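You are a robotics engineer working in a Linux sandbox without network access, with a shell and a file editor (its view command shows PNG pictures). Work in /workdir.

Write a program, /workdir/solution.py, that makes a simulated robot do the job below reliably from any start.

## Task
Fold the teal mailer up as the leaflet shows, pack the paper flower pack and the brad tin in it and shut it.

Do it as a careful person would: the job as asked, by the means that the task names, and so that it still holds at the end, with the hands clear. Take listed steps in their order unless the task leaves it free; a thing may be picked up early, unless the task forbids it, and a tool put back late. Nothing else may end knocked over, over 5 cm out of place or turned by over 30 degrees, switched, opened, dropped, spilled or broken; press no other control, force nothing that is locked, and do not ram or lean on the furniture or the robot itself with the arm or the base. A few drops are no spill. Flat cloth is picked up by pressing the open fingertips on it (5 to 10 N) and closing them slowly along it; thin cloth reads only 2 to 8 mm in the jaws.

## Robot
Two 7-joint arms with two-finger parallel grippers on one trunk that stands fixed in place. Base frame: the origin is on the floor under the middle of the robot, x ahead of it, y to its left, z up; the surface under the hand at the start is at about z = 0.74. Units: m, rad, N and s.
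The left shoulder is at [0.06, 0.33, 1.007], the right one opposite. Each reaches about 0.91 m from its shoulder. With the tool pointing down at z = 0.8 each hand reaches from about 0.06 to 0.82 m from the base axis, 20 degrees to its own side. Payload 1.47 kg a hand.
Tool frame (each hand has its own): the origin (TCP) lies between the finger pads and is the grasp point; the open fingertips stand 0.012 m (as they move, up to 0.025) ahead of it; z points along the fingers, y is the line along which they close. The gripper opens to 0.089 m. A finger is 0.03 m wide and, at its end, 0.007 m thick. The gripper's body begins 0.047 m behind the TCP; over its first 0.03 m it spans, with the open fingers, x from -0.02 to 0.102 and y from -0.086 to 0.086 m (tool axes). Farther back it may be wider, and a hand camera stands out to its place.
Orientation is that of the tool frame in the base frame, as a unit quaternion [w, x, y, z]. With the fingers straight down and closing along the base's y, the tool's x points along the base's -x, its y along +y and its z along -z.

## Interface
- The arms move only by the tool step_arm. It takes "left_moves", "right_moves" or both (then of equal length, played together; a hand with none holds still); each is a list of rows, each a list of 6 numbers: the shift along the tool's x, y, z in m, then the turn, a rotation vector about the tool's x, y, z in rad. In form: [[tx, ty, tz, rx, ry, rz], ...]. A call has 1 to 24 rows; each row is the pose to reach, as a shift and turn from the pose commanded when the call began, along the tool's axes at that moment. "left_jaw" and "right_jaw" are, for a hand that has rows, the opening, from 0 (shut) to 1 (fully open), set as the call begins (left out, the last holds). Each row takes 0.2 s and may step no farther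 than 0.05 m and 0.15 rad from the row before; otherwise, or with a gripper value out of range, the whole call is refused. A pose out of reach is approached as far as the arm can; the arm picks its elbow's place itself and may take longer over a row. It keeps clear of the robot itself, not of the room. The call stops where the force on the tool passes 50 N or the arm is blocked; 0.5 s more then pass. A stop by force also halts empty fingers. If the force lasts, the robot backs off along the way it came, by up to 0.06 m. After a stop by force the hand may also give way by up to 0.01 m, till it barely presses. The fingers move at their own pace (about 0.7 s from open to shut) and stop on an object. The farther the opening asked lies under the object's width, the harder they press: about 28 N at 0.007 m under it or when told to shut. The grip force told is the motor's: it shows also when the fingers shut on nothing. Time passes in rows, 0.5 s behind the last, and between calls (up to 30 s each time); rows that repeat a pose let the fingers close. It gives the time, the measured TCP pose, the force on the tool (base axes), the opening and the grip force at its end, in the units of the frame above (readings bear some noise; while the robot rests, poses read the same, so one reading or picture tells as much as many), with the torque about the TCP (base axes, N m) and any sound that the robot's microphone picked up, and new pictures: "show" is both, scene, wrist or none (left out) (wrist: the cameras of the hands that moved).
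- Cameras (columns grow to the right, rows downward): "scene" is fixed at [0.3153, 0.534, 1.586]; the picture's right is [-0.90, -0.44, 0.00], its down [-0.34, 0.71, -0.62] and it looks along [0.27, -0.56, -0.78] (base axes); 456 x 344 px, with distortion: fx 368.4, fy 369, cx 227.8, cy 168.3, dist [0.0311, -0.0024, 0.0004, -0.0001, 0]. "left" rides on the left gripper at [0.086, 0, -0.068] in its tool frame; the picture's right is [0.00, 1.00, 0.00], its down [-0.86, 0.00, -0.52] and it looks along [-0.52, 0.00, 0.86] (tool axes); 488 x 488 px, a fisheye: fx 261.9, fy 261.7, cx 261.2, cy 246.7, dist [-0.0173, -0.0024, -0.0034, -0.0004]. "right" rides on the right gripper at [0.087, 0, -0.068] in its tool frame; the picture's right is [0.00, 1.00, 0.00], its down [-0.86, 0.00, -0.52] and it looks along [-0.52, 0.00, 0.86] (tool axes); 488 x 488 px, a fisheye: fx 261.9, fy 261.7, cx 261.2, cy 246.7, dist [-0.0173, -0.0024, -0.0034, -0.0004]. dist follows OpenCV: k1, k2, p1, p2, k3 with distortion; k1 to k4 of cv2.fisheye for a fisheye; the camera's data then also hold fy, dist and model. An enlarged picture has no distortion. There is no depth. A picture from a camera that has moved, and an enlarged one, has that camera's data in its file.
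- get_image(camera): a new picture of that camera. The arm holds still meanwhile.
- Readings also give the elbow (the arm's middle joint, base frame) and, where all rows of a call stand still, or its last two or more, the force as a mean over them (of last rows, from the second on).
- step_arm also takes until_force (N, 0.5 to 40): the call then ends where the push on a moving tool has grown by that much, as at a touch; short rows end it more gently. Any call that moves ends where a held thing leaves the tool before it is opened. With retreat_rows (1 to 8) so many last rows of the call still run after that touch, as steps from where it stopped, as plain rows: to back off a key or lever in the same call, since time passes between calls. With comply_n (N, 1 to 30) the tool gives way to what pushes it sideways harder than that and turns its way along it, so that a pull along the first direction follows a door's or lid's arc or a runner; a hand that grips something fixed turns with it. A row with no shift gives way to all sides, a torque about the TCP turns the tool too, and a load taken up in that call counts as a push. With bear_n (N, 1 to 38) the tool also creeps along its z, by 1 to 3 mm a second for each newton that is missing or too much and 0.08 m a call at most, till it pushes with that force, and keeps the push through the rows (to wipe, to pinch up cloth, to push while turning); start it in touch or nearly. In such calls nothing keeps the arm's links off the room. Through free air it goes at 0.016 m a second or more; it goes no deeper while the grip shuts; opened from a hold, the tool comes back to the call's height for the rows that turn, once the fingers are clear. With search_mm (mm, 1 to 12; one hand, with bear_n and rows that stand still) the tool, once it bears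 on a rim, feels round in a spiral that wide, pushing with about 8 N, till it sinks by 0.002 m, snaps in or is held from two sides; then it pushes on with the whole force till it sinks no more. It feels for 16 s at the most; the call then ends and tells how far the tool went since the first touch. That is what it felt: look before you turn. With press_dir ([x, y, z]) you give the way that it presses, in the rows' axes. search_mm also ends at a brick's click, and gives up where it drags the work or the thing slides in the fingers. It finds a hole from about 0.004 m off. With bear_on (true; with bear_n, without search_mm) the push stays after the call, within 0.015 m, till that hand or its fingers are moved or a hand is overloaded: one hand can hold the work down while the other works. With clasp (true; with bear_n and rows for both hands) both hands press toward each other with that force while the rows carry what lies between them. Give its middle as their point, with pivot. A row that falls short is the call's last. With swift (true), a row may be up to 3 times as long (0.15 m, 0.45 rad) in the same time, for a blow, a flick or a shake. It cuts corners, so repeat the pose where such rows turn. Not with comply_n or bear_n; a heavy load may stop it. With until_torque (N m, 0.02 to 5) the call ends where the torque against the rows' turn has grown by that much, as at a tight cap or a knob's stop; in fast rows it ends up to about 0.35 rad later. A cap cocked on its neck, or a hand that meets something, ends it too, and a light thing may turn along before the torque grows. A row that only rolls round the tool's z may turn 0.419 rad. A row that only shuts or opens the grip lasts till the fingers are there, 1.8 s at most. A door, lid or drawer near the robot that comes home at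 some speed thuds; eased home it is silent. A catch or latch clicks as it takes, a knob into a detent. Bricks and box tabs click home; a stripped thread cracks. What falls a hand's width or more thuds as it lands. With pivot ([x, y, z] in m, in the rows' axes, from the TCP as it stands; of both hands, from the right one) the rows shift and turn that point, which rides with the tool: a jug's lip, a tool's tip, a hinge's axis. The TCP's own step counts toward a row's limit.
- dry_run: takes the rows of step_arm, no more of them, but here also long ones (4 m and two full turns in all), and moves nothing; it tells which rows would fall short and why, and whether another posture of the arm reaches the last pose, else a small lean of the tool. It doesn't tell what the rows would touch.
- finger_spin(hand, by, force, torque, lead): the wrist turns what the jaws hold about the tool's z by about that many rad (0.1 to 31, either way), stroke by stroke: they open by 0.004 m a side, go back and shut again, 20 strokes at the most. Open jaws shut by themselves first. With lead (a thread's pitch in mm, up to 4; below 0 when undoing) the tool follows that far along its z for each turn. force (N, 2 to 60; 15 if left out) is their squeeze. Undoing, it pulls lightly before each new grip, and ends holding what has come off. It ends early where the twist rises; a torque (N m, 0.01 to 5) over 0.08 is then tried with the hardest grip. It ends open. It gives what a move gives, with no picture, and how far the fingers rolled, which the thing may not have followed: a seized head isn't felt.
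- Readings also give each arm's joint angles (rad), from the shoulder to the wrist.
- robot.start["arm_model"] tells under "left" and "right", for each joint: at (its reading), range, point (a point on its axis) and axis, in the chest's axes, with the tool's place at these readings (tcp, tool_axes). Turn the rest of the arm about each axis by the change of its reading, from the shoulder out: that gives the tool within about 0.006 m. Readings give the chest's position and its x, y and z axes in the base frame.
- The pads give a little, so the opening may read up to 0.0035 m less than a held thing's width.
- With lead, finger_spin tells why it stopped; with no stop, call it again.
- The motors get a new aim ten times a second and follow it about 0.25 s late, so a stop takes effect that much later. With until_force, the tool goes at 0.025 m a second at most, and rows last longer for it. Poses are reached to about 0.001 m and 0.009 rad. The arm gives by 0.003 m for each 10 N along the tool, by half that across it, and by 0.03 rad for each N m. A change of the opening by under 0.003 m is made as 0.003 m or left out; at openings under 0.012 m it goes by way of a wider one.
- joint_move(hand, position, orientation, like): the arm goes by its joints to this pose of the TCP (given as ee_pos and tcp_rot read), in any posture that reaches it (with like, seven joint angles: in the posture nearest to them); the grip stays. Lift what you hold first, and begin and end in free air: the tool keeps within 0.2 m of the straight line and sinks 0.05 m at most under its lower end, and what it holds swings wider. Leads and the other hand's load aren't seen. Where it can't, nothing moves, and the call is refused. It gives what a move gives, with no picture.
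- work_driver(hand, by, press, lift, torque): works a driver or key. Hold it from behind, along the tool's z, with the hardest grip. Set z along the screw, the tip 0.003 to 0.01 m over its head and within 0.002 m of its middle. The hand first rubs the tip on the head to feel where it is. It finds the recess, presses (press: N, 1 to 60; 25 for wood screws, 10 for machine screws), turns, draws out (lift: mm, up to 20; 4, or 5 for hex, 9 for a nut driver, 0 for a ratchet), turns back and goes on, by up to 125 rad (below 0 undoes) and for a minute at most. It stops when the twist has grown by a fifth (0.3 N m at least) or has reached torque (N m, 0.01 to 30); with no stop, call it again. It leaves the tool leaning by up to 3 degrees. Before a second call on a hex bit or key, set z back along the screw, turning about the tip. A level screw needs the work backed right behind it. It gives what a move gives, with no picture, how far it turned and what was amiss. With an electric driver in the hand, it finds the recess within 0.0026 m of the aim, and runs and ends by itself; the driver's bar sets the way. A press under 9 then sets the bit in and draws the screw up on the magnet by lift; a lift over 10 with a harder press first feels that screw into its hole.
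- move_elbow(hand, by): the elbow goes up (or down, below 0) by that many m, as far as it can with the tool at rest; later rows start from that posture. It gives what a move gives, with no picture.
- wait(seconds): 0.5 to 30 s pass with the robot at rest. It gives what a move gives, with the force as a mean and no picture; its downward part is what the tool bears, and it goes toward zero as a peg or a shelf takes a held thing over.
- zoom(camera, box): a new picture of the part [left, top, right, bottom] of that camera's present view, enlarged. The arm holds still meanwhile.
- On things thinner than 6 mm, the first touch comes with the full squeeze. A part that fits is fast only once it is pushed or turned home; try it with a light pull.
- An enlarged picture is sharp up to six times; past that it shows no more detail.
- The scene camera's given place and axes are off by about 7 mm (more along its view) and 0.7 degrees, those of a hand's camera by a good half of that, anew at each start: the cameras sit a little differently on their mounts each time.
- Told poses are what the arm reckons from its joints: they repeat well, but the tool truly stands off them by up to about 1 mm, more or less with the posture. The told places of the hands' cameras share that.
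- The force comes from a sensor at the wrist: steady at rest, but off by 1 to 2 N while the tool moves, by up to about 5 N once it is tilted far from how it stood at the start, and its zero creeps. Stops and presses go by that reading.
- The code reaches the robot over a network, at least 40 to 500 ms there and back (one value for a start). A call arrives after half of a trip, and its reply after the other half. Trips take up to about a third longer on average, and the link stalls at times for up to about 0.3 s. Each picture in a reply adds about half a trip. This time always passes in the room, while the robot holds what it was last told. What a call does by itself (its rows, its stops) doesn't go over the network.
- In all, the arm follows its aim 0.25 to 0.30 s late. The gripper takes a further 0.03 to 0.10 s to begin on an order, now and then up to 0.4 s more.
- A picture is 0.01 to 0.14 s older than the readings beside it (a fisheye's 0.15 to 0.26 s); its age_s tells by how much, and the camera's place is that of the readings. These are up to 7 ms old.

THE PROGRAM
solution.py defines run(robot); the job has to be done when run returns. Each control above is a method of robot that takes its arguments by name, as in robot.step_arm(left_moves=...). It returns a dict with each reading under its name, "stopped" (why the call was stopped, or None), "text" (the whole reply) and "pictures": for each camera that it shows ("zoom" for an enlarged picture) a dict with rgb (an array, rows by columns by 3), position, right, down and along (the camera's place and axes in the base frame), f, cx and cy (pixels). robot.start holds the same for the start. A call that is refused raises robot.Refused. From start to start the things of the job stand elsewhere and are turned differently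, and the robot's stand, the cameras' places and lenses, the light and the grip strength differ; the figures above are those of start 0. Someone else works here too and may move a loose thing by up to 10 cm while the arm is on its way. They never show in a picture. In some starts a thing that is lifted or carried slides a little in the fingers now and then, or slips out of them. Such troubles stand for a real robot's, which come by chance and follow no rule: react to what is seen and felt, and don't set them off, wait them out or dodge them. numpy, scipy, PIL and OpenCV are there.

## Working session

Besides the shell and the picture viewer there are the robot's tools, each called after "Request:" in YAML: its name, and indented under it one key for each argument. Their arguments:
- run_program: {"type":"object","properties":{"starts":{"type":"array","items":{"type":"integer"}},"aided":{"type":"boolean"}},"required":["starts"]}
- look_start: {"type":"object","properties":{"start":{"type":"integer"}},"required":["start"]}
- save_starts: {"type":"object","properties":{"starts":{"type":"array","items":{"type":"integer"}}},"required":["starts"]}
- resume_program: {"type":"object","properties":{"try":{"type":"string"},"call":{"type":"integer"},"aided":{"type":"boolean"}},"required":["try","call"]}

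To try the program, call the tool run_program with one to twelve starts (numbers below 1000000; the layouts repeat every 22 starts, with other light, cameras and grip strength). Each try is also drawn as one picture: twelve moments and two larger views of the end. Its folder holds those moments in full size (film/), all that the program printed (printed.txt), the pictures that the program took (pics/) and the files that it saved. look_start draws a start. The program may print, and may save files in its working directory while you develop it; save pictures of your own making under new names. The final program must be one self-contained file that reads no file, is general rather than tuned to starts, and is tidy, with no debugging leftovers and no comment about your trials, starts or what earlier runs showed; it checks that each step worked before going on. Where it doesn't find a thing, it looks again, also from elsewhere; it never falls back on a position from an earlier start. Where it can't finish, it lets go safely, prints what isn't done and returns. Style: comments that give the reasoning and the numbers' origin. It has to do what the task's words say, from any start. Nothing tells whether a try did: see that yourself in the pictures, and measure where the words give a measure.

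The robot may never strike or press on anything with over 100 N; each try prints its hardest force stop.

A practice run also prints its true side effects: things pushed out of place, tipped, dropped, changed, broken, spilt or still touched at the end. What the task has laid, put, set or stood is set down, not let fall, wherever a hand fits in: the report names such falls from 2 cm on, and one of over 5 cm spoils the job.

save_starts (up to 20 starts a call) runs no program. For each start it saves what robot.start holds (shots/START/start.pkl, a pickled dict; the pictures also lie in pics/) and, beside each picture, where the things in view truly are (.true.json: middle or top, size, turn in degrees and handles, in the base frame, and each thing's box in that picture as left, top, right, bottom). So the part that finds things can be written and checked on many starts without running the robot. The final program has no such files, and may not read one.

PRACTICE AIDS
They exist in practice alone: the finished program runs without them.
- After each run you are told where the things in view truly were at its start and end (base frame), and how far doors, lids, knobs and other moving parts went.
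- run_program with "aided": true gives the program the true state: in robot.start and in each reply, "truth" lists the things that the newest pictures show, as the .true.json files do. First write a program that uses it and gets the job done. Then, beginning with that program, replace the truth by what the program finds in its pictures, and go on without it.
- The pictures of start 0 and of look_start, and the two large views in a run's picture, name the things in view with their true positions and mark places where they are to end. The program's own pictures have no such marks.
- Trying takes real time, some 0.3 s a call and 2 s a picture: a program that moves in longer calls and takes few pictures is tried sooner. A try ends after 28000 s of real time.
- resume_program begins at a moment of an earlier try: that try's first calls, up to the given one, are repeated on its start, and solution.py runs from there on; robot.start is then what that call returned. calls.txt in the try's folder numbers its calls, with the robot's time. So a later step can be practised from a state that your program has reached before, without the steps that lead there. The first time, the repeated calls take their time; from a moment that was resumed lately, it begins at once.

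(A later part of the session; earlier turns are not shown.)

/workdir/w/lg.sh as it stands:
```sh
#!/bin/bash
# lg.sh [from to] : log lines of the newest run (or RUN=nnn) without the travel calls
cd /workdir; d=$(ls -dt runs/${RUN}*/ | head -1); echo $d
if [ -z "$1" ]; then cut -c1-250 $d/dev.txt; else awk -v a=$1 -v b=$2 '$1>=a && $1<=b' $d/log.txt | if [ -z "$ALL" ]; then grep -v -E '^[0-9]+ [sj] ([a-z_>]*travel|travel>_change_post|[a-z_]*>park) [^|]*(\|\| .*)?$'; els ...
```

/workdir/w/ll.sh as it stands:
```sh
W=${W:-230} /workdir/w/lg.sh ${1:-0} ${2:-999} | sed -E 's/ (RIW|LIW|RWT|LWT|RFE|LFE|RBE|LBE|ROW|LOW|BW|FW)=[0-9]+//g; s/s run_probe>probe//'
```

Request:
run_program:
  starts: [19,37,28,23,33,38]
  aided: true

```text
start 19: the program ran to its end; ended at 869 s after 474 calls; force stops 0; side effects: none; picture: runs/058_start19/film.png
truly, at the start (base frame, m): teal mailer middle [0.613, 0.073, 0.741], turned -68.0 degrees; paper flower pack middle [0.646, 0.316, 0.749], turned -109.0 degrees; teal mailer inside top [0.617, 0.074, 0.743], turned -68.0 degrees; brad tin middle [0.66, -0.322, 0.749], turned -154.0 degrees
truly, at the end (base frame, m): teal mailer left wall top middle [0.504, 0.086, 0.803], turned to 82.5 degrees (shut 90.0, open 0.0); teal mailer right wall top middle [0.51, -0.084, 0.803], turned to 81.6 degrees (shut 90.0, open 0.0); teal mailer left outer wall middle [0.504, 0.09, 0.772], turned to 89.6 degrees (shut 90.0, open 0.0); teal mailer left lid wing middle [0.505, 0.079, 0.78], turned to 88.9 degrees (shut 90.0, open 0.0); teal mailer right outer wall middle [0.51, -0.087, 0.772], turned to 89.6 degrees (shut 90.0, open 0.0); teal mailer left inner wall middle [0.505, 0.083, 0.773], turned to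 96.8 degrees (shut 90.0, open 0.0); teal mailer right lid wing middle [0.51, -0.076, 0.78], turned to 88.9 degrees (shut 90.0, open 0.0); teal mailer right inner wall middle [0.51, -0.08, 0.774], turned to 97.6 degrees (shut 90.0, open 0.0); teal mailer lid middle [0.507, 0.001, 0.802], turned to 89.3 degrees (shut 90.0, open 0.0); teal mailer back wall middle [0.56, 0.003, 0.772], turned to 91.3 degrees (shut 90.0, open 0.0); teal mailer tuck flap middle [0.456, 0.0, 0.774], turned to 90.3 degrees (shut 90.0, open 0.0); teal mailer front wall middle [0.453, -0.001, 0.772], turned to 89.1 degrees (shut 90.0, open 0.0)
truly, parts that move: teal mailer left inner wall turns from 90 (shut) to 0 (open) degrees: 0 at the start, 0 to 109.7 on the way, 96.8 at the end; teal mailer left wall top turns from 90 (shut) to 0 (open) degrees: 0 at the start, 0 to 98.3 on the way, 82.5 at the end; teal mailer left front ear turns from 90 (shut) to 0 (open) degrees: -0 at the start, -0 to 172 on the way, 89.5 at the end; teal mailer left outer wall turns from 90 (shut) to 0 (open) degrees: -0 at the start, -0.9 to 90.4 on the way, 89.6 at the end; teal mailer left back ear turns from 90 (shut) to 0 (open) degrees: 0 at the start, -0.2 to 172 on the way, 89.5 at the end; teal mailer front wall turns from 90 (shut) to 0 (open) degrees: 0 at the start, -0.1 to 93.3 on the way, 89.1 at the end; teal mailer right front ear turns from 90 (shut) to 0 (open) degrees: -0 at the start, -0 to 172 on the way, 89.5 at the end; teal mailer left lid wing turns from 90 (shut) to 0 (open) degrees: 0 at the start, -0.7 to 91.5 on the way, 88.9 at the end
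[474] ALL DONE 474

start 37: the program ran to its end; ended at 961 s after 556 calls; force stops 0; side effects: none; picture: runs/058_start37/film.png
truly, at the start (base frame, m): teal mailer middle [0.581, -0.195, 0.741], turned -89.0 degrees; paper flower pack middle [0.658, 0.215, 0.749], turned -37.0 degrees; teal mailer inside top [0.585, -0.195, 0.743], turned -89.0 degrees; brad tin middle [0.657, -0.461, 0.749], turned 10.0 degrees; teal mailer left inner wall middle [0.577, -0.009, 0.741], turned to 0.0 degrees (shut 90.0, open 0.0); teal mailer left wall top middle [0.578, -0.042, 0.741], turned to 0.0 degrees (shut 90.0, open 0.0); teal mailer left front ear middle [0.496, -0.088, 0.741], turned to -0.0 degrees (shut 90.0, open 0.0); teal mailer left outer wall middle [0.578, -0.076, 0.741], turned to -0.0 degrees (shut 90.0, open 0.0); teal mailer left back ear middle [0.661, -0.085, 0.741], turned to 0.0 degrees (shut 90.0, open 0.0); teal mailer front wall middle [0.497, -0.197, 0.741], turned to 0.0 degrees (shut 90.0, open 0.0); teal mailer left lid wing middle [0.746, -0.092, 0.741], turned to 0.0 degrees (shut 90.0, open 0.0); teal mailer back wall middle [0.665, -0.193, 0.741], turned to -0.0 degrees (shut 90.0, open 0.0); teal mailer lid middle [0.747, -0.191, 0.741], turned to -0.0 degrees (shut 90.0, open 0.0); teal mailer right front ear middle [0.501, -0.305, 0.741], turned to -0.0 degrees (shut 90.0, open 0.0); teal mailer right outer wall middle [0.584, -0.314, 0.741], turned to -0.0 degrees (shut 90.0, open 0.0); teal mailer right back ear middle [0.666, -0.302, 0.741], turned to 0.0 degrees (shut 90.0, open 0.0)
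truly, at the end (base frame, m): teal mailer right wall top middle [0.509, -0.086, 0.803], turned to 82.4 degrees (shut 90.0, open 0.0); teal mailer left wall top middle [0.507, 0.084, 0.803], turned to 82.6 degrees (shut 90.0, open 0.0); teal mailer right outer wall middle [0.509, -0.089, 0.772], turned to 89.6 degrees (shut 90.0, open 0.0); teal mailer right lid wing middle [0.509, -0.078, 0.779], turned to 89.0 degrees (shut 90.0, open 0.0); teal mailer left outer wall middle [0.507, 0.088, 0.772], turned to 89.6 degrees (shut 90.0, open 0.0); teal mailer left lid wing middle [0.508, 0.077, 0.779], turned to 89.0 degrees (shut 90.0, open 0.0); teal mailer right inner wall middle [0.509, -0.082, 0.773], turned to 96.9 degrees (shut 90.0, open 0.0); teal mailer left inner wall middle [0.507, 0.081, 0.773], turned to 96.6 degrees (shut 90.0, open 0.0); teal mailer lid middle [0.509, -0.001, 0.802], turned to 89.5 degrees (shut 90.0, open 0.0); teal mailer back wall middle [0.561, 0.0, 0.772], turned to 91.3 degrees (shut 90.0, open 0.0); teal mailer front wall middle [0.454, -0.001, 0.772], turned to 89.1 degrees (shut 90.0, open 0.0)
truly, parts that move: teal mailer left inner wall turns from 90 (shut) to 0 (open) degrees: 0 at the start, -0.3 to 109.8 on the way, 96.6 at the end; teal mailer left wall top turns from 90 (shut) to 0 (open) degrees: 0 at the start, -0.2 to 99.2 on the way, 82.6 at the end; teal mailer left front ear turns from 90 (shut) to 0 (open) degrees: -0 at the start, -0 to 172 on the way, 89.5 at the end; teal mailer left outer wall turns from 90 (shut) to 0 (open) degrees: -0 at the start, -1.2 to 90.4 on the way, 89.6 at the end; teal mailer left back ear turns from 90 (shut) to 0 (open) degrees: 0 at the start, -0.5 to 172 on the way, 89.5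 at the end; teal mailer front wall turns from 90 (shut) to 0 (open) degrees: 0 at the start, 0 to 94.4 on the way, 89.1 at the end; teal mailer left lid wing turns from 90 (shut) to 0 (open) degrees: 0 at the start, -0.3 to 91.8 on the way, 89 at the end; teal mailer back wall turns from 90 (shut) to 0 (open) degrees: -0 at the start, -1.2 to 136.9 on the way, 91.3 at the end
[63] front wall up: the blank isn't at the table's edge
[430] brad tin packed: stopped in row 9 (right hand): the held thing left the tool; the commanded pose is now the measured one
[556] ALL DONE 556

start 28: the program ran to its end; ended at 971 s after 471 calls; force stops 0; side effects: none; picture: runs/058_start28/film.png
truly, at the start (base frame, m): teal mailer middle [0.585, 0.125, 0.741], turned -60.0 degrees; paper flower pack middle [0.625, 0.369, 0.749], turned 77.0 degrees; teal mailer inside top [0.588, 0.127, 0.743], turned -60.0 degrees; brad tin middle [0.651, -0.276, 0.749], turned -106.0 degrees; teal mailer left inner wall middle [0.491, 0.286, 0.741], turned to 0.0 degrees (shut 90.0, open 0.0); teal mailer left wall top middle [0.508, 0.257, 0.741], turned to 0.0 degrees (shut 90.0, open 0.0); teal mailer left outer wall middle [0.525, 0.228, 0.741], turned to -0.0 degrees (shut 90.0, open 0.0); teal mailer left front ear middle [0.459, 0.177, 0.741], turned to -0.0 degrees (shut 90.0, open 0.0); teal mailer right front ear middle [0.568, -0.01, 0.741], turned to -0.0 degrees (shut 90.0, open 0.0); teal mailer left back ear middle [0.602, 0.26, 0.741], turned to 0.0 degrees (shut 90.0, open 0.0); teal mailer front wall middle [0.512, 0.083, 0.741], turned to 0.0 degrees (shut 90.0, open 0.0); teal mailer right outer wall middle [0.645, 0.022, 0.741], turned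 to -0.0 degrees (shut 90.0, open 0.0); teal mailer right wall top middle [0.662, -0.007, 0.741], turned to 0.0 degrees (shut 90.0, open 0.0); teal mailer left lid wing middle [0.679, 0.295, 0.741], turned to 0.0 degrees (shut 90.0, open 0.0); teal mailer right inner wall middle [0.678, -0.036, 0.741], turned to 0.0 degrees (shut 90.0, open 0.0); teal mailer back wall middle [0.658, 0.167, 0.741], turned to -0.0 degrees (shut 90.0, open 0.0)
truly, at the end (base frame, m): teal mailer left wall top middle [0.512, 0.086, 0.803], turned to 86.4 degrees (shut 90.0, open 0.0); teal mailer right wall top middle [0.507, -0.084, 0.803], turned to 81.8 degrees (shut 90.0, open 0.0); teal mailer left outer wall middle [0.512, 0.09, 0.772], turned to 89.6 degrees (shut 90.0, open 0.0); teal mailer left lid wing middle [0.512, 0.079, 0.779], turned to 88.9 degrees (shut 90.0, open 0.0); teal mailer right outer wall middle [0.507, -0.087, 0.772], turned to 89.6 degrees (shut 90.0, open 0.0); teal mailer left inner wall middle [0.512, 0.083, 0.773], turned to 93.0 degrees (shut 90.0, open 0.0); teal mailer right lid wing middle [0.508, -0.076, 0.779], turned to 89.0 degrees (shut 90.0, open 0.0); teal mailer right inner wall middle [0.507, -0.08, 0.774], turned to 97.5 degrees (shut 90.0, open 0.0); teal mailer lid middle [0.51, 0.001, 0.802], turned to 89.8 degrees (shut 90.0, open 0.0); teal mailer front wall middle [0.455, 0.003, 0.772], turned to 89.1 degrees (shut 90.0, open 0.0); teal mailer back wall middle [0.562, 0.0, 0.772], turned to 91.2 degrees (shut 90.0, open 0.0)
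truly, parts that move: teal mailer left inner wall turns from 90 (shut) to 0 (open) degrees: 0 at the start, 0 to 109.7 on the way, 93 at the end; teal mailer left wall top turns from 90 (shut) to 0 (open) degrees: 0 at the start, 0 to 99.4 on the way, 86.4 at the end; teal mailer left outer wall turns from 90 (shut) to 0 (open) degrees: -0 at the start, -1.2 to 90.4 on the way, 89.6 at the end; teal mailer left front ear turns from 90 (shut) to 0 (open) degrees: -0 at the start, -0 to 172 on the way, 89.5 at the end; teal mailer right front ear turns from 90 (shut) to 0 (open) degrees: -0 at the start, -0 to 172 on the way, 89.5 at the end; teal mailer left back ear turns from 90 (shut) to 0 (open) degrees: 0 at the start, -0.2 to 172 on the way, 89.5 at the end; teal mailer front wall turns from 90 (shut) to 0 (open) degrees: 0 at the start, -0.1 to 96 on the way, 89.1 at the end; teal mailer right outer wall turns from 90 (shut) to 0 (open) degrees: -0 at the start, -0 to 90.5 on the way, 89.6 at the end
[471] ALL DONE 471

start 23: the program ran to its end; ended at 882 s after 459 calls; force stops 0; side effects: paper flower pack was let fall 4 cm into its place; picture: runs/058_start23/film.png
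truly, at the start (base frame, m): teal mailer middle [0.594, -0.072, 0.741], turned -82.0 degrees; paper flower pack middle [0.668, 0.239, 0.749], turned -163.0 degrees; teal mailer inside top [0.598, -0.072, 0.743], turned -82.0 degrees; brad tin middle [0.671, -0.35, 0.749], turned 155.0 degrees; teal mailer left inner wall middle [0.567, 0.112, 0.741], turned to 0.0 degrees (shut 90.0, open 0.0); teal mailer left front ear middle [0.497, 0.023, 0.741], turned to -0.0 degrees (shut 90.0, open 0.0); teal mailer left wall top middle [0.572, 0.079, 0.741], turned to 0.0 degrees (shut 90.0, open 0.0); teal mailer left outer wall middle [0.577, 0.045, 0.741], turned to -0.0 degrees (shut 90.0, open 0.0); teal mailer left back ear middle [0.66, 0.047, 0.741], turned to 0.0 degrees (shut 90.0, open 0.0); teal mailer front wall middle [0.511, -0.085, 0.741], turned to 0.0 degrees (shut 90.0, open 0.0)
truly, at the end (base frame, m): teal mailer middle [0.541, -0.028, 0.806], turned -72.0 degrees; teal mailer inside top [0.542, -0.027, 0.802], turned -72.0 degrees; brad tin middle [0.671, -0.35, 0.749], turned 155.0 degrees; teal mailer right outer wall middle [0.597, -0.102, 0.795], turned to 89.6 degrees (shut 90.0, open 0.0); teal mailer left wall top middle [0.574, 0.071, 0.818], turned to 81.4 degrees (shut 90.0, open 0.0); teal mailer right inner wall middle [0.596, -0.095, 0.796], turned to 97.1 degrees (shut 90.0, open 0.0); teal mailer left outer wall middle [0.544, 0.065, 0.818], turned to 89.6 degrees (shut 90.0, open 0.0); teal mailer front wall middle [0.571, -0.025, 0.859], turned to 90.4 degrees (shut 90.0, open 0.0); teal mailer left lid wing middle [0.619, 0.107, 0.77], turned to -0.0 degrees (shut 90.0, open 0.0); teal mailer right lid wing middle [0.678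, -0.081, 0.745], turned to 1.4 degrees (shut 90.0, open 0.0); teal mailer back wall middle [0.569, -0.012, 0.753], turned to 90.2 degrees (shut 90.0, open 0.0); teal mailer lid middle [0.648, 0.013, 0.757], turned to 1.4 degrees (shut 90.0, open 0.0); teal mailer tuck flap middle [0.723, 0.036, 0.761], turned to -0.3 degrees (shut 90.0, open 0.0)
truly, parts that move: teal mailer left inner wall turns from 90 (shut) to 0 (open) degrees: 0 at the start, 0 to 109.6 on the way, 97.8 at the end; teal mailer left front ear turns from 90 (shut) to 0 (open) degrees: -0 at the start, -0 to 172 on the way, 89.5 at the end; teal mailer left wall top turns from 90 (shut) to 0 (open) degrees: 0 at the start, 0 to 99.3 on the way, 81.4 at the end; teal mailer left outer wall turns from 90 (shut) to 0 (open) degrees: -0 at the start, -1 to 90.4 on the way, 89.6 at the end; teal mailer left back ear turns from 90 (shut) to 0 (open) degrees: 0 at the start, -0.4 to 171.5 on the way, 89.5 at the end; teal mailer front wall turns from 90 (shut) to 0 (open) degrees: 0 at the start, -0.3 to 94.3 on the way, 90.4 at the end; teal mailer right front ear turns from 90 (shut) to 0 (open) degrees: -0 at the start, -0.1 to 172 on the way, 89.5 at the end; teal mailer right inner wall turns from 90 (shut) to 0 (open) degrees: 0 at the start, 0 to 109.5 on the way, 97.1 at the end
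[46] front wall up: the blank isn't at the table's edge
[383] paper flower pack packed: stopped in row 2 (left hand): the force on the tool changed by as much as was asked; the commanded pose now lies on the row's line, as far along as the tool got
[442] paper flower pack packed: the paper flower pack isn't where it was
[459] Not done: the mailer found again

start 33: the program ran to its end; ended at 881 s after 508 calls; force stops 0; side effects: none; picture: runs/058_start33/film.png
truly, at the start (base frame, m): teal mailer middle [0.491, -0.131, 0.741], turned -90.0 degrees; paper flower pack middle [0.538, 0.154, 0.749], turned 13.0 degrees; teal mailer inside top [0.495, -0.131, 0.743], turned -90.0 degrees; brad tin middle [0.531, -0.4, 0.749], turned -105.0 degrees; teal mailer right inner wall middle [0.489, -0.317, 0.741], turned to 0.0 degrees (shut 90.0, open 0.0); teal mailer right wall top middle [0.49, -0.284, 0.741], turned to 0.0 degrees (shut 90.0, open 0.0); teal mailer right outer wall middle [0.49, -0.25, 0.741], turned to -0.0 degrees (shut 90.0, open 0.0); teal mailer right front ear middle [0.407, -0.239, 0.741], turned to -0.0 degrees (shut 90.0, open 0.0); teal mailer right back ear middle [0.573, -0.24, 0.741], turned to 0.0 degrees (shut 90.0, open 0.0); teal mailer left front ear middle [0.409, -0.022, 0.741], turned to -0.0 degrees (shut 90.0, open 0.0); teal mailer left inner wall middle [0.493, 0.055, 0.741], turned to 0.0 degrees (shut 90.0, open 0.0); teal mailer left wall top middle [0.492, 0.022, 0.741], turned to 0.0 degrees (shut 90.0, open 0.0); teal mailer left outer wall middle [0.492, -0.012, 0.741], turned to -0.0 degrees (shut 90.0, open 0.0); teal mailer right lid wing middle [0.657, -0.232, 0.741], turned to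 0.0 degrees (shut 90.0, open 0.0); teal mailer front wall middle [0.407, -0.13, 0.741], turned to 0.0 degrees (shut 90.0, open 0.0); teal mailer left back ear middle [0.575, -0.023, 0.741], turned to 0.0 degrees (shut 90.0, open 0.0)
truly, at the end (base frame, m): teal mailer right wall top middle [0.495, -0.087, 0.803], turned to 83.3 degrees (shut 90.0, open 0.0); teal mailer left wall top middle [0.492, 0.084, 0.803], turned to 83.3 degrees (shut 90.0, open 0.0); teal mailer right outer wall middle [0.495, -0.09, 0.772], turned to 89.6 degrees (shut 90.0, open 0.0); teal mailer right lid wing middle [0.495, -0.079, 0.78], turned to 88.9 degrees (shut 90.0, open 0.0); teal mailer left outer wall middle [0.492, 0.087, 0.772], turned to 89.6 degrees (shut 90.0, open 0.0); teal mailer right inner wall middle [0.495, -0.083, 0.773], turned to 96.0 degrees (shut 90.0, open 0.0); teal mailer left lid wing middle [0.493, 0.076, 0.78], turned to 88.9 degrees (shut 90.0, open 0.0); teal mailer left inner wall middle [0.492, 0.08, 0.773], turned to 96.0 degrees (shut 90.0, open 0.0); teal mailer lid middle [0.494, -0.002, 0.802], turned to 89.4 degrees (shut 90.0, open 0.0); teal mailer back wall middle [0.546, -0.001, 0.772], turned to 91.3 degrees (shut 90.0, open 0.0); teal mailer front wall middle [0.44, -0.002, 0.772], turned to 89.1 degrees (shut 90.0, open 0.0); mailer leaflet middle [0.91, -0.068, 0.873], turned -96.0 degrees
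truly, parts that move: teal mailer right inner wall turns from 90 (shut) to 0 (open) degrees: 0 at the start, 0 to 109.7 on the way, 96 at the end; teal mailer right wall top turns from 90 (shut) to 0 (open) degrees: 0 at the start, 0 to 98.3 on the way, 83.3 at the end; teal mailer right outer wall turns from 90 (shut) to 0 (open) degrees: -0 at the start, -0 to 90.4 on the way, 89.6 at the end; teal mailer right front ear turns from 90 (shut) to 0 (open) degrees: -0 at the start, -0 to 172 on the way, 89.5 at the end; teal mailer right back ear turns from 90 (shut) to 0 (open) degrees: 0 at the start, 0 to 172 on the way, 89.5 at the end; teal mailer left front ear turns from 90 (shut) to 0 (open) degrees: -0 at the start, -0.1 to 172 on the way, 89.5 at the end; teal mailer left inner wall turns from 90 (shut) to 0 (open) degrees: 0 at the start, 0 to 110.7 on the way, 96 at the end; teal mailer left wall top turns from 90 (shut) to 0 (open) degrees: 0 at the start, 0 to 99.2 on the way, 83.3 at the end
[508] ALL DONE 508

start 38: the program ran to its end; ended at 885 s after 494 calls; force stops 0; side effects: none; picture: runs/058_start38/film.png
truly, at the start (base frame, m): teal mailer middle [0.554, -0.067, 0.741], turned -101.0 degrees; paper flower pack middle [0.607, 0.25, 0.749], turned -109.0 degrees; teal mailer inside top [0.558, -0.068, 0.743], turned -101.0 degrees; brad tin middle [0.677, -0.317, 0.749], turned -123.0 degrees; teal mailer left front ear middle [0.493, 0.055, 0.741], turned to -0.0 degrees (shut 90.0, open 0.0); teal mailer left inner wall middle [0.588, 0.116, 0.741], turned to 0.0 degrees (shut 90.0, open 0.0); teal mailer left wall top middle [0.582, 0.083, 0.741], turned to 0.0 degrees (shut 90.0, open 0.0); teal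 mailer left outer wall middle [0.576, 0.05, 0.741], turned to -0.0 degrees (shut 90.0, open 0.0); teal mailer front wall middle [0.471, -0.052, 0.741], turned to 0.0 degrees (shut 90.0, open 0.0); teal mailer left back ear middle [0.655, 0.024, 0.741], turned to 0.0 degrees (shut 90.0, open 0.0); teal mailer back wall middle [0.636, -0.083, 0.741], turned to -0.0 degrees (shut 90.0, open 0.0); teal mailer right front ear middle [0.452, -0.159, 0.741], turned to -0.0 degrees (shut 90.0, open 0.0); teal mailer left lid wing middle [0.736, -0.001, 0.741], turned to 0.0 degrees (shut 90.0, open 0.0)
truly, at the end (base frame, m): teal mailer left wall top middle [0.504, 0.086, 0.803], turned to 81.5 degrees (shut 90.0, open 0.0); teal mailer right wall top middle [0.508, -0.084, 0.803], turned to 83.0 degrees (shut 90.0, open 0.0); teal mailer left outer wall middle [0.503, 0.089, 0.772], turned to 89.6 degrees (shut 90.0, open 0.0); teal mailer right outer wall middle [0.508, -0.088, 0.772], turned to 89.6 degrees (shut 90.0, open 0.0); teal mailer left lid wing middle [0.504, 0.078, 0.779], turned to 89.0 degrees (shut 90.0, open 0.0); teal mailer right lid wing middle [0.508, -0.077, 0.779], turned to 89.0 degrees (shut 90.0, open 0.0); teal mailer left inner wall middle [0.504, 0.082, 0.774], turned to 97.7 degrees (shut 90.0, open 0.0); teal mailer right inner wall middle [0.508, -0.081, 0.773], turned to 96.3 degrees (shut 90.0, open 0.0); teal mailer lid middle [0.506, 0.001, 0.801], turned to 89.9 degrees (shut 90.0, open 0.0); teal mailer back wall middle [0.559, 0.002, 0.772], turned to 91.3 degrees (shut 90.0, open 0.0); teal mailer tuck flap middle [0.455, -0.001, 0.773], turned to 89.8 degrees (shut 90.0, open 0.0); teal mailer front wall middle [0.452, -0.001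, 0.772], turned to 89.1 degrees (shut 90.0, open 0.0)
truly, parts that move: teal mailer left front ear turns from 90 (shut) to 0 (open) degrees: -0 at the start, -0 to 172 on the way, 89.5 at the end; teal mailer left inner wall turns from 90 (shut) to 0 (open) degrees: 0 at the start, 0 to 109.3 on the way, 97.7 at the end; teal mailer left wall top turns from 90 (shut) to 0 (open) degrees: 0 at the start, 0 to 99.2 on the way, 81.5 at the end; teal mailer left outer wall turns from 90 (shut) to 0 (open) degrees: -0 at the start, -1.4 to 90.4 on the way, 89.6 at the end; teal mailer front wall turns from 90 (shut) to 0 (open) degrees: 0 at the start, -0.1 to 94.1 on the way, 89.1 at the end; teal mailer left back ear turns from 90 (shut) to 0 (open) degrees: 0 at the start, -0.4 to 172 on the way, 89.5 at the end; teal mailer back wall turns from 90 (shut) to 0 (open) degrees: -0 at the start, -1.1 to 136.9 on the way, 91.3 at the end; teal mailer right front ear turns from 90 (shut) to 0 (open) degrees: -0 at the start, -0 to 172 on the way, 89.5 at the end
[494] ALL DONE 494
```

```bash
cd /workdir; RUN=058_start23 w/lg.sh | sed -n '1,14p;27,80p'; RUN=058_start23 w/ll.sh 345 460
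```

```text
runs/058_start23/
[15]   paper flower pack [666.8 239.8  18. ] [-1.2  0.8  1. ]
[15]   brad tin [ 672.7 -354.9    0. ] [ 1.7 -4.9  0. ]
[15] survey x=594(-0.4) y=-72(-1.4) yaw=8(+0.1)
  edge 433.0 {'left': array([ 4.6,  5.9, -8.4, -0.1, -0.3,  0.3]), 'right': array([-1.4,  1.1,  8.2, -0.3, -0.3, -0.1])} [(array([666.8, 239.8,  18. ]), [0.668, 0.239], -163.0), (array([ 672.7, -354.9,    0. ]), [0.671, -0.35], 155.0)]
[15] == front wall up
[21] look x=594(-0.4) y=-72(-1.5) yaw=8(+0.1)
[46] look x=512(-1.5) y=-6(-1.3) yaw=3(+0.3)
front wall up: the blank isn't at the table's edge
[56] look x=512(-1.7) y=-6(-1.3) yaw=3(+0.3) FW=1(+0.0?)
[62] look x=512(-1.8) y=-6(-1.3) yaw=3(+0.3)
[86] look x=507(-1.4) y=0(-1.2) yaw=2(+0.3)
[124] look x=453(-1.9) y=6(-1.4) yaw=0(+0.2) FW=60(+0.0?)
[124] == back wall up
[373]   paper flower pack [670.7 237.6  18. ] [ 2.7 -1.4  1. ]
[375]   paper flower pack [670.1 237.3  18. ] [ 2.1 -1.7  1. ]
paper flower pack packed: stopped in row 2 (left hand): the force on the tool changed by as much as was asked; the commanded pose now lies on the row's line, as far along as the tool got
[395] look x=441(-2.1) y=-83(-2.5) yaw=36(-0.3)
[400]   paper flower pack None 
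[432] look x=509(-2.6) y=1(-1.5) yaw=-0(-0.2)
[437]   paper flower pack [605.   58.5  -2. ] [ 4.  -1.5 -2. ]
[442]   paper flower pack None 
paper flower pack packed: the paper flower pack isn't where it was
[459] look x=541(-34.6) y=-28(+27.5) yaw=17(-17.8)
Not done: the mailer found again
runs/058_start23/
345 s fold_side L[-15.8 79.5 9.3] F[-0.6 0.3 4.1] g20.4 e0.8 || M(507,-2,0,t0)
346 s fold_side L[-16.1 83.8 9.6] F[0.8 -0.4 2.6] g11.5 e1.1 || M(507,-2,1,t0)
347 s fold_side L[-15.7 84.6 9.4] F[-0.1 -0.9 3.2] g9.1 e1.4 || M(507,-2,0,t0)
348 s fold_side>set_jaws L[-16.3 85.4 8.5] F[0. -0.5 0.4] g24.5 e0.4 || M(507,-2,1,t0)
349 s fold_side>lift_off L[-16.4 85.6 78.5] F[-0.1 -0.4 0.6] g24.5 e0.3 || M(507,-2,0,t0)
350 s fold_side>set_jaws L[-16.2 85.5 78.8] F[-0.1 -0.4 0.3] g0.0 e0.4 || M(507,-2,0,t0)
351 s fold_side L[-15.5 80.9 63.8] F[-1.7 -0.6 12.3] g0.0 e7.0 | heard: click, click || M(507,-2,0,t0)
352 s fold_side L[-16.1 84.4 90.4] F[0.3 -0.2 0.3] g0.0 e0.8 || M(507,-2,0,t0)
353 s unpinch>set_jaws R[0.2 -85.4 14.2] F[0.6 0.5 -0.3] g24.5 e0.4 || M(507,-2,1,t0)
354 s fold_side>unpinch R[-16. -85. 92.2] F[0.3 0.5 -0.3] g24.5 e0.8 || M(507,-2,1,t0)
374 s pack>pick L[167.2 237.7 50.2] F[-0.1 -0.2 0.2] g88.8 e1.0 || M(507,-2,1,t0)
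376 s pack>pick L[167.2 237.8 50.4] F[0. -0.3 -0.1] g88.8 e0.5 || M(507,-2,1,t0)
377 s pack>pick L[166.7 238.1 5.4] F[-0.2 -0.1 0.] g71.5 e0.5 || M(507,-2,1,t0)
378 s pick>set_jaws L[166.7 238.2 5.9] F[-0.3 0.1 0.] g45.1 e0.4 || M(507,-2,1,t0)
379 s pack>carry_thing L[13.1 235. 14.2] F[-0.4 -0.5 0.1] g45.1 e0.8 || M(467,-1,31,t0) LW=2 lid=3
380 s pack>carry_thing L[-0.2 234.5 14.4] F[0.1 -0.5 0.2] g45.1 e0.8 || M(467,-1,31,t0) LW=2 lid=3
381 s pack>carry_thing L[2.3 150.1 14.5] F[-0.5 0.1 1.7] g45.1 e0.3 || M(467,-3,31,t0) lid=3
382 s pack>carry_thing L[2.2 17.5 78.8] F[0. -0.4 0.] g45.1 e0.6 || M(442,-75,38,t0) lid=5
383 s pack>set_down L[1.9 17.7 45.4] F[-0.5 -0.4 0.3] g45.1 e32.9 | stopped in row 2 (left hand): the force on the tool changed by as much as was asked; the commanded pose now lies on the row's line, as far along as the tool got |
384 s unpinch>set_jaws R[1.7 -197.1 189.4] F[1.1 -0.8 -0.8] g88.8 e0.5 || M(441,-81,37,t0) lid=4
385 s let_go>unpinch R[0.6 -259.1 223.] F[0.7 -1. -0.4] g88.8 e0.4 || M(441,-81,37,t0) lid=4
386 s let_go>touch L[2.3 17.3 44.2] F[-0.3 -0.5 0.3] g45.1 e46.8 | stopped in row 3 (left hand): the force on the tool changed by as much as was asked; the commanded pose now lies on the row's line, as far along as the tool got ||
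387 s unpinch>set_jaws L[2.3 17.4 44.1] F[-0.3 -0.2 0.4] g59.3 e0.1 || M(441,-82,36,t0) lid=3
388 s let_go>unpinch L[-10.3 17.9 113.2] F[0.1 -0.6 0.3] g59.3 e0.9 || M(441,-82,36,t2) lid=3
412 s grip_front_w>pinch R[-53.3 -44.9 37.5] F[-0.3 -0.5 -0.2] g35.5 e0.2 || M(441,-83,36,t0) lid=3
413 s pinch>set_jaws R[-53.3 -45. 37.7] F[0.1 -0.4 0.1] g2.9 e0.1 || M(439,-85,36,t0) lid=3
414 s recentre>grip_front_w R[-53.2 -45. 37.6] F[-0.5 -0.6 2.2] g2.9 e1.2 || M(439,-85,36,t0) lid=3
415 s recentre>carry R[-52.7 -45.1 37.8] F[-0.4 -1.3 2.7] g2.9 e1.6 || M(509,1,0,t0) lid=3
416 s unpinch>set_jaws R[-52.8 -45. 36.6] F[0.2 -0.2 -0.3] g24.0 e0.7 || M(509,1,0,t0) lid=3
417 s recentre>unpinch R[-52.9 -69.2 101.7] F[0.1 -0.1 -0.4] g24.0 e0.8 || M(509,1,0,t0) lid=3
443 s unpinch>set_jaws L[98.3 59.9 115.9] F[-0.2 -0.2 0.1] g88.8 e0.5 || M(541,-28,18,t89) lid=1
444 s let_go>unpinch L[110.2 59.6 184.2] F[-0.1 -0.4 -0.5] g88.8 e0.5 || M(541,-28,18,t89) lid=1
445 s unpinch>set_jaws R[5.7 -199.5 189.7] F[0.4 -1. -0.6] g88.8 e0.4 || M(541,-28,18,t89) lid=1
446 s let_go>unpinch R[6.5 -261.1 222.3] F[0.6 -0.7 -0.8] g88.8 e0.7 || M(541,-28,18,t89) lid=1
```

View /workdir/runs/058_start23/film.png

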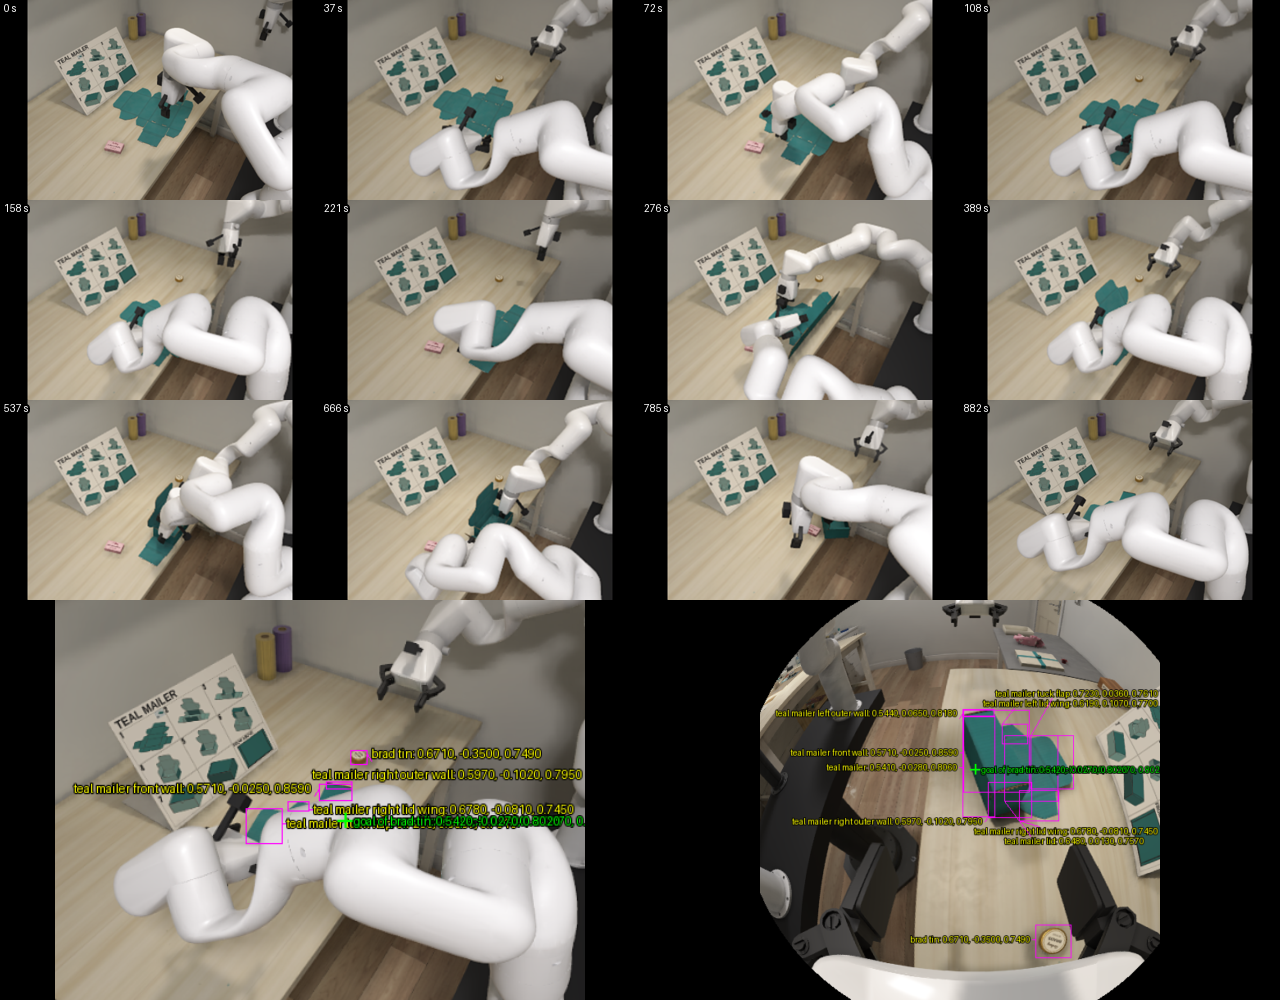

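```bash
cd /workdir && RUN=058_start37 w/lg.sh | sed -n '4,16p;30,60p' | cut -c1-170; RUN=058_start37 W=170 w/ll.sh 420 475; for s in 19 28 33 38; do RUN=058_start$s w/lg.sh | grep -E 'wall x|pack \[|tin \[' | tail -8| cut -c1-90; done
```

```text
[15] survey x=581(+0.2) y=-195(-1.6) yaw=1(+0.0)
  edge 434.0 {'left': array([-0.4, -1. , -9.2, -0.1, -0.2,  0.3]), 'right': array([ 0.3,  0.3,  2.9, -0.1,  0.1, -0.4])} [(array([658.3, 216.6, -36. ]), [0.658, 0.215], -
[15] == front wall up
[20]   paper flower pack [660.3 211.5 -36. ] [ 2.3 -3.5  1. ]
[22]   paper flower pack [659.  212.7 -38. ] [ 1.  -2.3 -1. ]
[37] look x=581(+0.8) y=-195(-1.3) yaw=1(+0.1)
[63] look x=537(-0.5) y=-43(-0.5) yaw=-6(+0.1)
front wall up: the blank isn't at the table's edge
[73] look x=537(-0.4) y=-43(-1.0) yaw=-6(+0.2) FW=0(+0.2)
[79] look x=537(-0.2) y=-43(-0.2) yaw=-6(+0.1)
[103] look x=509(-1.1) y=0(-0.2) yaw=-2(+0.3)
[141] look x=452(-0.9) y=6(-0.8) yaw=0(+0.1) FW=60(+0.0?)
[141] == back wall up
[393]   paper flower pack [659.5 241.4  60. ] [-1.5 -1.6  0. ]
[413] look x=510(-0.7) y=0(-0.1) yaw=0(+0.2)
[418]   paper flower pack [512.3  44.7   2. ] [-1.7  0.7  2. ]
[419] == brad tin packed
[424]   brad tin [ 657.8 -462.5    0. ] [ 0.8 -1.5 -0. ]
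[426]   brad tin [ 657.4 -462.9    0. ] [ 0.4 -1.9 -0. ]
brad tin packed: stopped in row 9 (right hand): the held thing left the tool; the commanded pose is now the measured one
[441] look x=510(-1.1) y=0(-0.4) yaw=0(+0.3)
[446]   brad tin [ 594.  -354.7    0. ] [ 0.  -1.7 -0. ]
[451]   brad tin [ 592.8 -353.3    0. ] [-1.2 -0.3 -0. ]
[453]   brad tin [ 594.9 -354.8    0. ] [ 0.9 -1.8 -0. ]
[470] look x=510(-0.9) y=0(-0.3) yaw=0(+0.2)
[475]   brad tin [509.4 -18.5   0. ] [ 0.4 -0.5 -0. ]
[476] == flap creased
[501] look x=510(-0.7) y=0(-0.2) yaw=1(+0.2) lid=3(+0.0?) flap=46(+0.0?) LW=0(-0.0) RW=0(-0.2)
[501] == flap tucked in
[543] look x=511(-2.6) y=0(-1.0) yaw=1(+0.2) lid=72(+0.0?) flap=105(+0.0?) LW=88(-0.5) RW=88(-0.5)
[543] == lid shut
[556] look x=508(-1.6) y=-1(-0.5) yaw=1(+0.1) lid=89(+0.0?) flap=90(+0.0?) LW=89(-1.0) RW=89(-1.0)
ALL DONE 556
runs/058_start37/
425 s pack>pick R[144.5 -464. 50.9] F[-0.4 -0.1 -0.9] g88.8 e0.7 || M(510,0,0,t0) lid=2
427 s pack>pick R[144. -464.5 50.2] F[-0.4 0. -0.9] g88.8 e0.2 || M(510,0,0,t0) lid=2
428 s pack>pick R[144.3 -464.4 5.6] F[-0.4 -0.2 -0.8] g74.7 e0.4 || M(510,0,0,t0) lid=2
429 s pick>set_jaws R[144. -464.4 5.3] F[-0.5 -0.2 -1.] g48.3 e0.1 || M(510,0,0,t0) lid=2
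430 s pack>carry_thing R[70.1 -344.7 15.7] F[-0.6 0.8 1.7] g41.6 e129.2 | stopped in row 9 (right hand): the held thing left the tool; the commanded pose is now the measu
431 s unpinch>set_jaws R[69.9 -345.1 15.6] F[-0.3 -0.2 -0.9] g55.7 e0.4 || M(510,0,0,t0)
432 s let_go>unpinch R[60. -337.2 84.6] F[-0.8 -0.3 -1.2] g55.7 e0.4 || M(510,0,0,t0)
452 s pack>pick R[80.4 -354.1 50.] F[-0.4 -0.2 -1.] g88.3 e0.3 || M(510,0,0,t0) lid=2
454 s pack>pick R[82.3 -355.3 50.] F[-0.4 -0.1 -1.2] g88.3 e0.3 || M(510,0,0,t0) lid=2
455 s pack>pick R[82.5 -355.5 5.6] F[-0.3 -0.1 -0.8] g75.7 e0.3 || M(510,0,0,t0) lid=2
456 s pick>set_jaws R[82.5 -355.3 5.5] F[-0.4 -0.3 -1.] g48.3 e0.3 || M(510,0,0,t0) lid=2
457 s pack>carry_thing R[0. -235.6 14.6] F[-0.3 -0.3 -1.4] g48.3 e0.7 || M(510,0,0,t0)
458 s pack>carry_thing R[1.9 -150. 14.1] F[-0.8 -0.3 -2.1] g48.3 e0.4 || M(510,0,0,t0) lid=2
459 s pack>carry_thing R[2.2 -18. 78.6] F[-0.2 -0.5 -0.9] g48.3 e0.4 || M(510,0,0,t0) lid=2
460 s pack>set_down R[2.4 -17.8 11.7] F[-0.3 -0.4 -1.4] g48.3 e0.4 || M(510,0,0,t0) lid=2
461 s set_down>touch R[2.4 -17.7 8.2] F[-0.2 -0.1 -0.9] g48.3 e4.1 | stopped in row 4 (right hand): the force on the tool changed by as much as was asked; the commanded p
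462 s set_down>set_jaws R[2.4 -17.6 8.2] F[-0.4 -0.4 -1.1] g54.1 e0.1 || M(510,0,0,t0) lid=2
463 s pack>lift_off R[2.3 -18. 84.6] F[-0.3 -0.3 -1.1] g54.1 e0.5 || M(510,0,0,t0) lid=2
[242] wall x=509(-0.7) y=1(+0.3) yaw=0(+0.4) BW=88(+0.1)
[256] wall x=508(-0.3) y=1(-1.5) yaw=0(+0.2) BW=88(+0.3)
[335]   paper flower pack [645.2 314.5  70. ] [-0.8 -1.5 -1. ]
[337]   paper flower pack [645.4 315.5  72. ] [-0.6 -0.5  1. ]
[362]   paper flower pack [509.9  45.9   0. ] [-1.1 -0.1  0. ]
[368]   brad tin [ 659.9 -321.9    0. ] [-0.1  0.1 -0. ]
[370]   brad tin [ 660.  -321.3    0. ] [-0.   0.7 -0. ]
[393]   brad tin [512.8 -16.2   0. ] [ 1.8 -0.2 -0. ]
[240] wall x=509(+1.0) y=0(+1.1) yaw=0(-0.6) BW=87(-0.7)
[254] wall x=510(+1.0) y=1(-0.8) yaw=-1(-0.2) BW=87(-0.1)
[333]   paper flower pack [624.1 369.9  76. ] [-0.9  0.9 -1. ]
[335]   paper flower pack [624.6 369.8  76. ] [-0.4  0.8 -1. ]
[360]   paper flower pack [513.5  48.7  -4. ] [ 0.5  0.7 -2. ]
[366]   brad tin [ 650.2 -275.     0. ] [-0.8  1.  -0. ]
[368]   brad tin [ 650.9 -276.4    0. ] [-0.1 -0.4 -0. ]
[391]   brad tin [509.5 -13.8   0. ] [-2.5  1.2  0. ]
[275] wall x=496(-1.9) y=0(+0.2) yaw=0(-0.0) BW=88(+0.0)
[289] wall x=495(-1.0) y=1(-3.9) yaw=-0(+0.3) BW=88(+0.3)
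[369]   paper flower pack [609.6 241.3  60. ] [-2.4 -1.7  0. ]
[371]   paper flower pack [609.4 242.   60. ] [-2.6 -1.   0. ]
[396]   paper flower pack [497.4  45.6  -2. ] [-1.6  1.6 -2. ]
[402]   brad tin [ 598.8 -400.9    0. ] [-2.2 -0.9 -0. ]
[404]   brad tin [ 599.3 -400.7    0. ] [-1.7 -0.7 -0. ]
[427]   brad tin [494.8 -18.8   0. ] [-1.2 -0.8  0. ]
[351]   paper flower pack [619.5 250.3  60. ] [-1.5 -1.7  0. ]
[353]   paper flower pack [593.5 268.5  60. ] [ 16.5 -13.5   0. ]
[355]   paper flower pack [571.  284.3  60. ] [-1.  -1.7  0. ]
[357]   paper flower pack [570.7 284.9  60. ] [-1.3 -1.1  0. ]
[382]   paper flower pack [511.   46.1  -2. ] [ 0.   0.1 -3. ]
[388]   brad tin [ 677.  -317.4    0. ] [ 0.  -0.4 -0. ]
[390]   brad tin [ 677.1 -317.     0. ] [ 0.1  0.  -0. ]
[413]   brad tin [511.  -19.3   0. ] [ 1.  -1.3  0. ]
```

```bash
cd /workdir && RUN=058_start37 W=200 w/ll.sh 44 57;  RUN=058_start23 W=200 w/ll.sh 28 40
```

```text
runs/058_start37/
44 s bring_to_edg>go L[-76.1 147.7 7.2] F[-0.2 0.4 0.] g0.0 e0.3 R[76.3 -147.5 7.3] F[0. -0.3 -0.1] g0.0 e0.4 || M(581,-195,1,t0)
45 s bring_to_edg>touch L[-76.1 147.5 -0.6] F[0. 0.4 0.3] g0.0 e5.4 | stopped in row 6 (left hand): the force on the tool changed by as much as was asked; the commanded pose now lies on the row's line
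46 s bring_to_edg>lift_off L[-76.6 147.7 5.7] F[0. 0.5 -0.1] g0.0 e0.9 || M(581,-195,1,t0)
47 s bring_to_edg>touch R[76.5 -147.7 -0.7] F[0. -0.2 0.4] g0.0 e5.3 | stopped in row 6 (right hand): the force on the tool changed by as much as was asked; the commanded pose now lies on the row's li
48 s bring_to_edg>lift_off R[75.9 -147.6 6.2] F[-0.1 -0.2 0.1] g0.0 e0.6 || M(581,-195,1,t0)
49 s bring_to_edg>go L[-76.3 147.3 -0.6] F[-0.5 0.6 1.1] g0.0 e0.6 R[76. -147.4 -0.5] F[0.1 -0.1 -0.2] g0.0 e0.5 || M(581,-195,1,t0)
50 s bring_to_edg>go L[-71.9 143.6 -0.6] F[-0.4 0.5 -0.2] g0.0 e0.3 R[72. -143.9 -0.5] F[0. -0.4 -0.1] g0.0 e0.6 || M(581,-195,1,t0)
51 s raise_front_>bring_to_edg L[-105.7 238.7 -0.5] F[0.1 -1.4 2.8] g0.0 e0.7 R[35.7 -50.3 2.] F[0.9 -3.1 7.4] g0.0 e3.2 || M(562,-127,-2,t0)
52 s raise_front_>bring_to_edg L[-140.9 338.7 -0.9] F[0.4 -1.6 2.9] g0.0 e0.7 R[-3.9 48.7 2.2] F[0.4 -3.2 8.1] g0.0 e3.2 || M(539,-47,-5,t0)
53 s raise_front_>bring_to_edg L[-142.1 342.5 -0.7] F[-0.5 -1.7 3.6] g0.0 e0.8 R[-4.8 52.6 2.2] F[-0.4 -3.5 8.9] g0.0 e3.2 || M(538,-44,-5,t0)
54 s bring_to_edg>go L[-72. 142.8 -0.8] F[-0.8 0.3 4.] g0.0 e1.1 R[71.3 -142.7 2.1] F[1.6 -2.7 7.5] g0.0 e3.1 || M(538,-43,-5,t0)
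55 s bring_to_edg>go L[-73.7 143.9 29.7] F[-0.2 0.3 -0.6] g0.0 e1.0 R[72.4 -144.4 29.9] F[-0.2 0. -0.1] g0.0 e0.7 || M(537,-43,-6,t0)
runs/058_start23/
28 s bring_to_edg>go L[75.5 148.1 6.7] F[-0.1 0. 0.] g0.0 e0.8 R[-75.8 -147.4 7.1] F[0.5 -0.1 0.1] g0.0 e0.2 || M(594,-72,8,t0)
29 s bring_to_edg>touch L[76. 147.5 -0.7] F[-0.5 0.1 0.3] g0.0 e5.3 | stopped in row 7 (left hand): the force on the tool changed by as much as was asked; the commanded pose now lies on the row's line
30 s bring_to_edg>lift_off L[75.7 147.7 6.2] F[-0.3 0.1 -0.1] g0.0 e0.5 || M(594,-72,8,t0)
31 s bring_to_edg>touch R[-76. -147.3 -0.4] F[0.2 0.1 0.2] g0.0 e5.6 | stopped in row 6 (right hand): the force on the tool changed by as much as was asked; the commanded pose now lies on the row's li
32 s bring_to_edg>lift_off R[-75.7 -147.3 6.2] F[0. 0. -0.2] g0.0 e0.5 || M(594,-72,8,t0)
33 s bring_to_edg>go L[76.3 147.6 -0.8] F[0.1 -0.2 0.5] g0.0 e0.3 R[-75.7 -147.5 -0.6] F[0.3 0. 0.8] g0.0 e0.3 || M(594,-72,8,t0)
34 s bring_to_edg>go L[71.5 143.4 -0.8] F[-0.1 0.2 0.1] g0.0 e0.6 R[-72.6 -143.1 -0.5] F[0.2 0. 0.1] g0.0 e0.7 || M(594,-72,8,t0)
35 s raise_front_>bring_to_edg L[29.7 196.9 -0.6] F[-0.2 0. 0.] g0.0 e0.5 R[-142.6 -73. 2.1] F[2.7 -1.3 5.9] g0.0 e3.0 || M(537,-26,5,t0)
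36 s raise_front_>bring_to_edg L[12.8 217.6 -0.5] F[0. 0.1 -0.1] g0.0 e0.7 R[-170.2 -45.6 2.1] F[2.1 -2.5 7.] g0.0 e3.2 || M(513,-7,3,t0)
37 s bring_to_edg>go L[70.9 143. -0.3] F[0.5 0.3 -0.1] g0.0 e0.9 R[-70.6 -143.6 2.1] F[0.4 -3.5 8.4] g0.0 e3.0 || M(512,-7,3,t0)
38 s bring_to_edg>go L[73.6 144.5 30.2] F[0.1 0.1 -0.1] g0.0 e0.5 R[-72.5 -144.5 29.7] F[0. -0.2 0.] g0.0 e0.6 || M(512,-6,3,t0)
```

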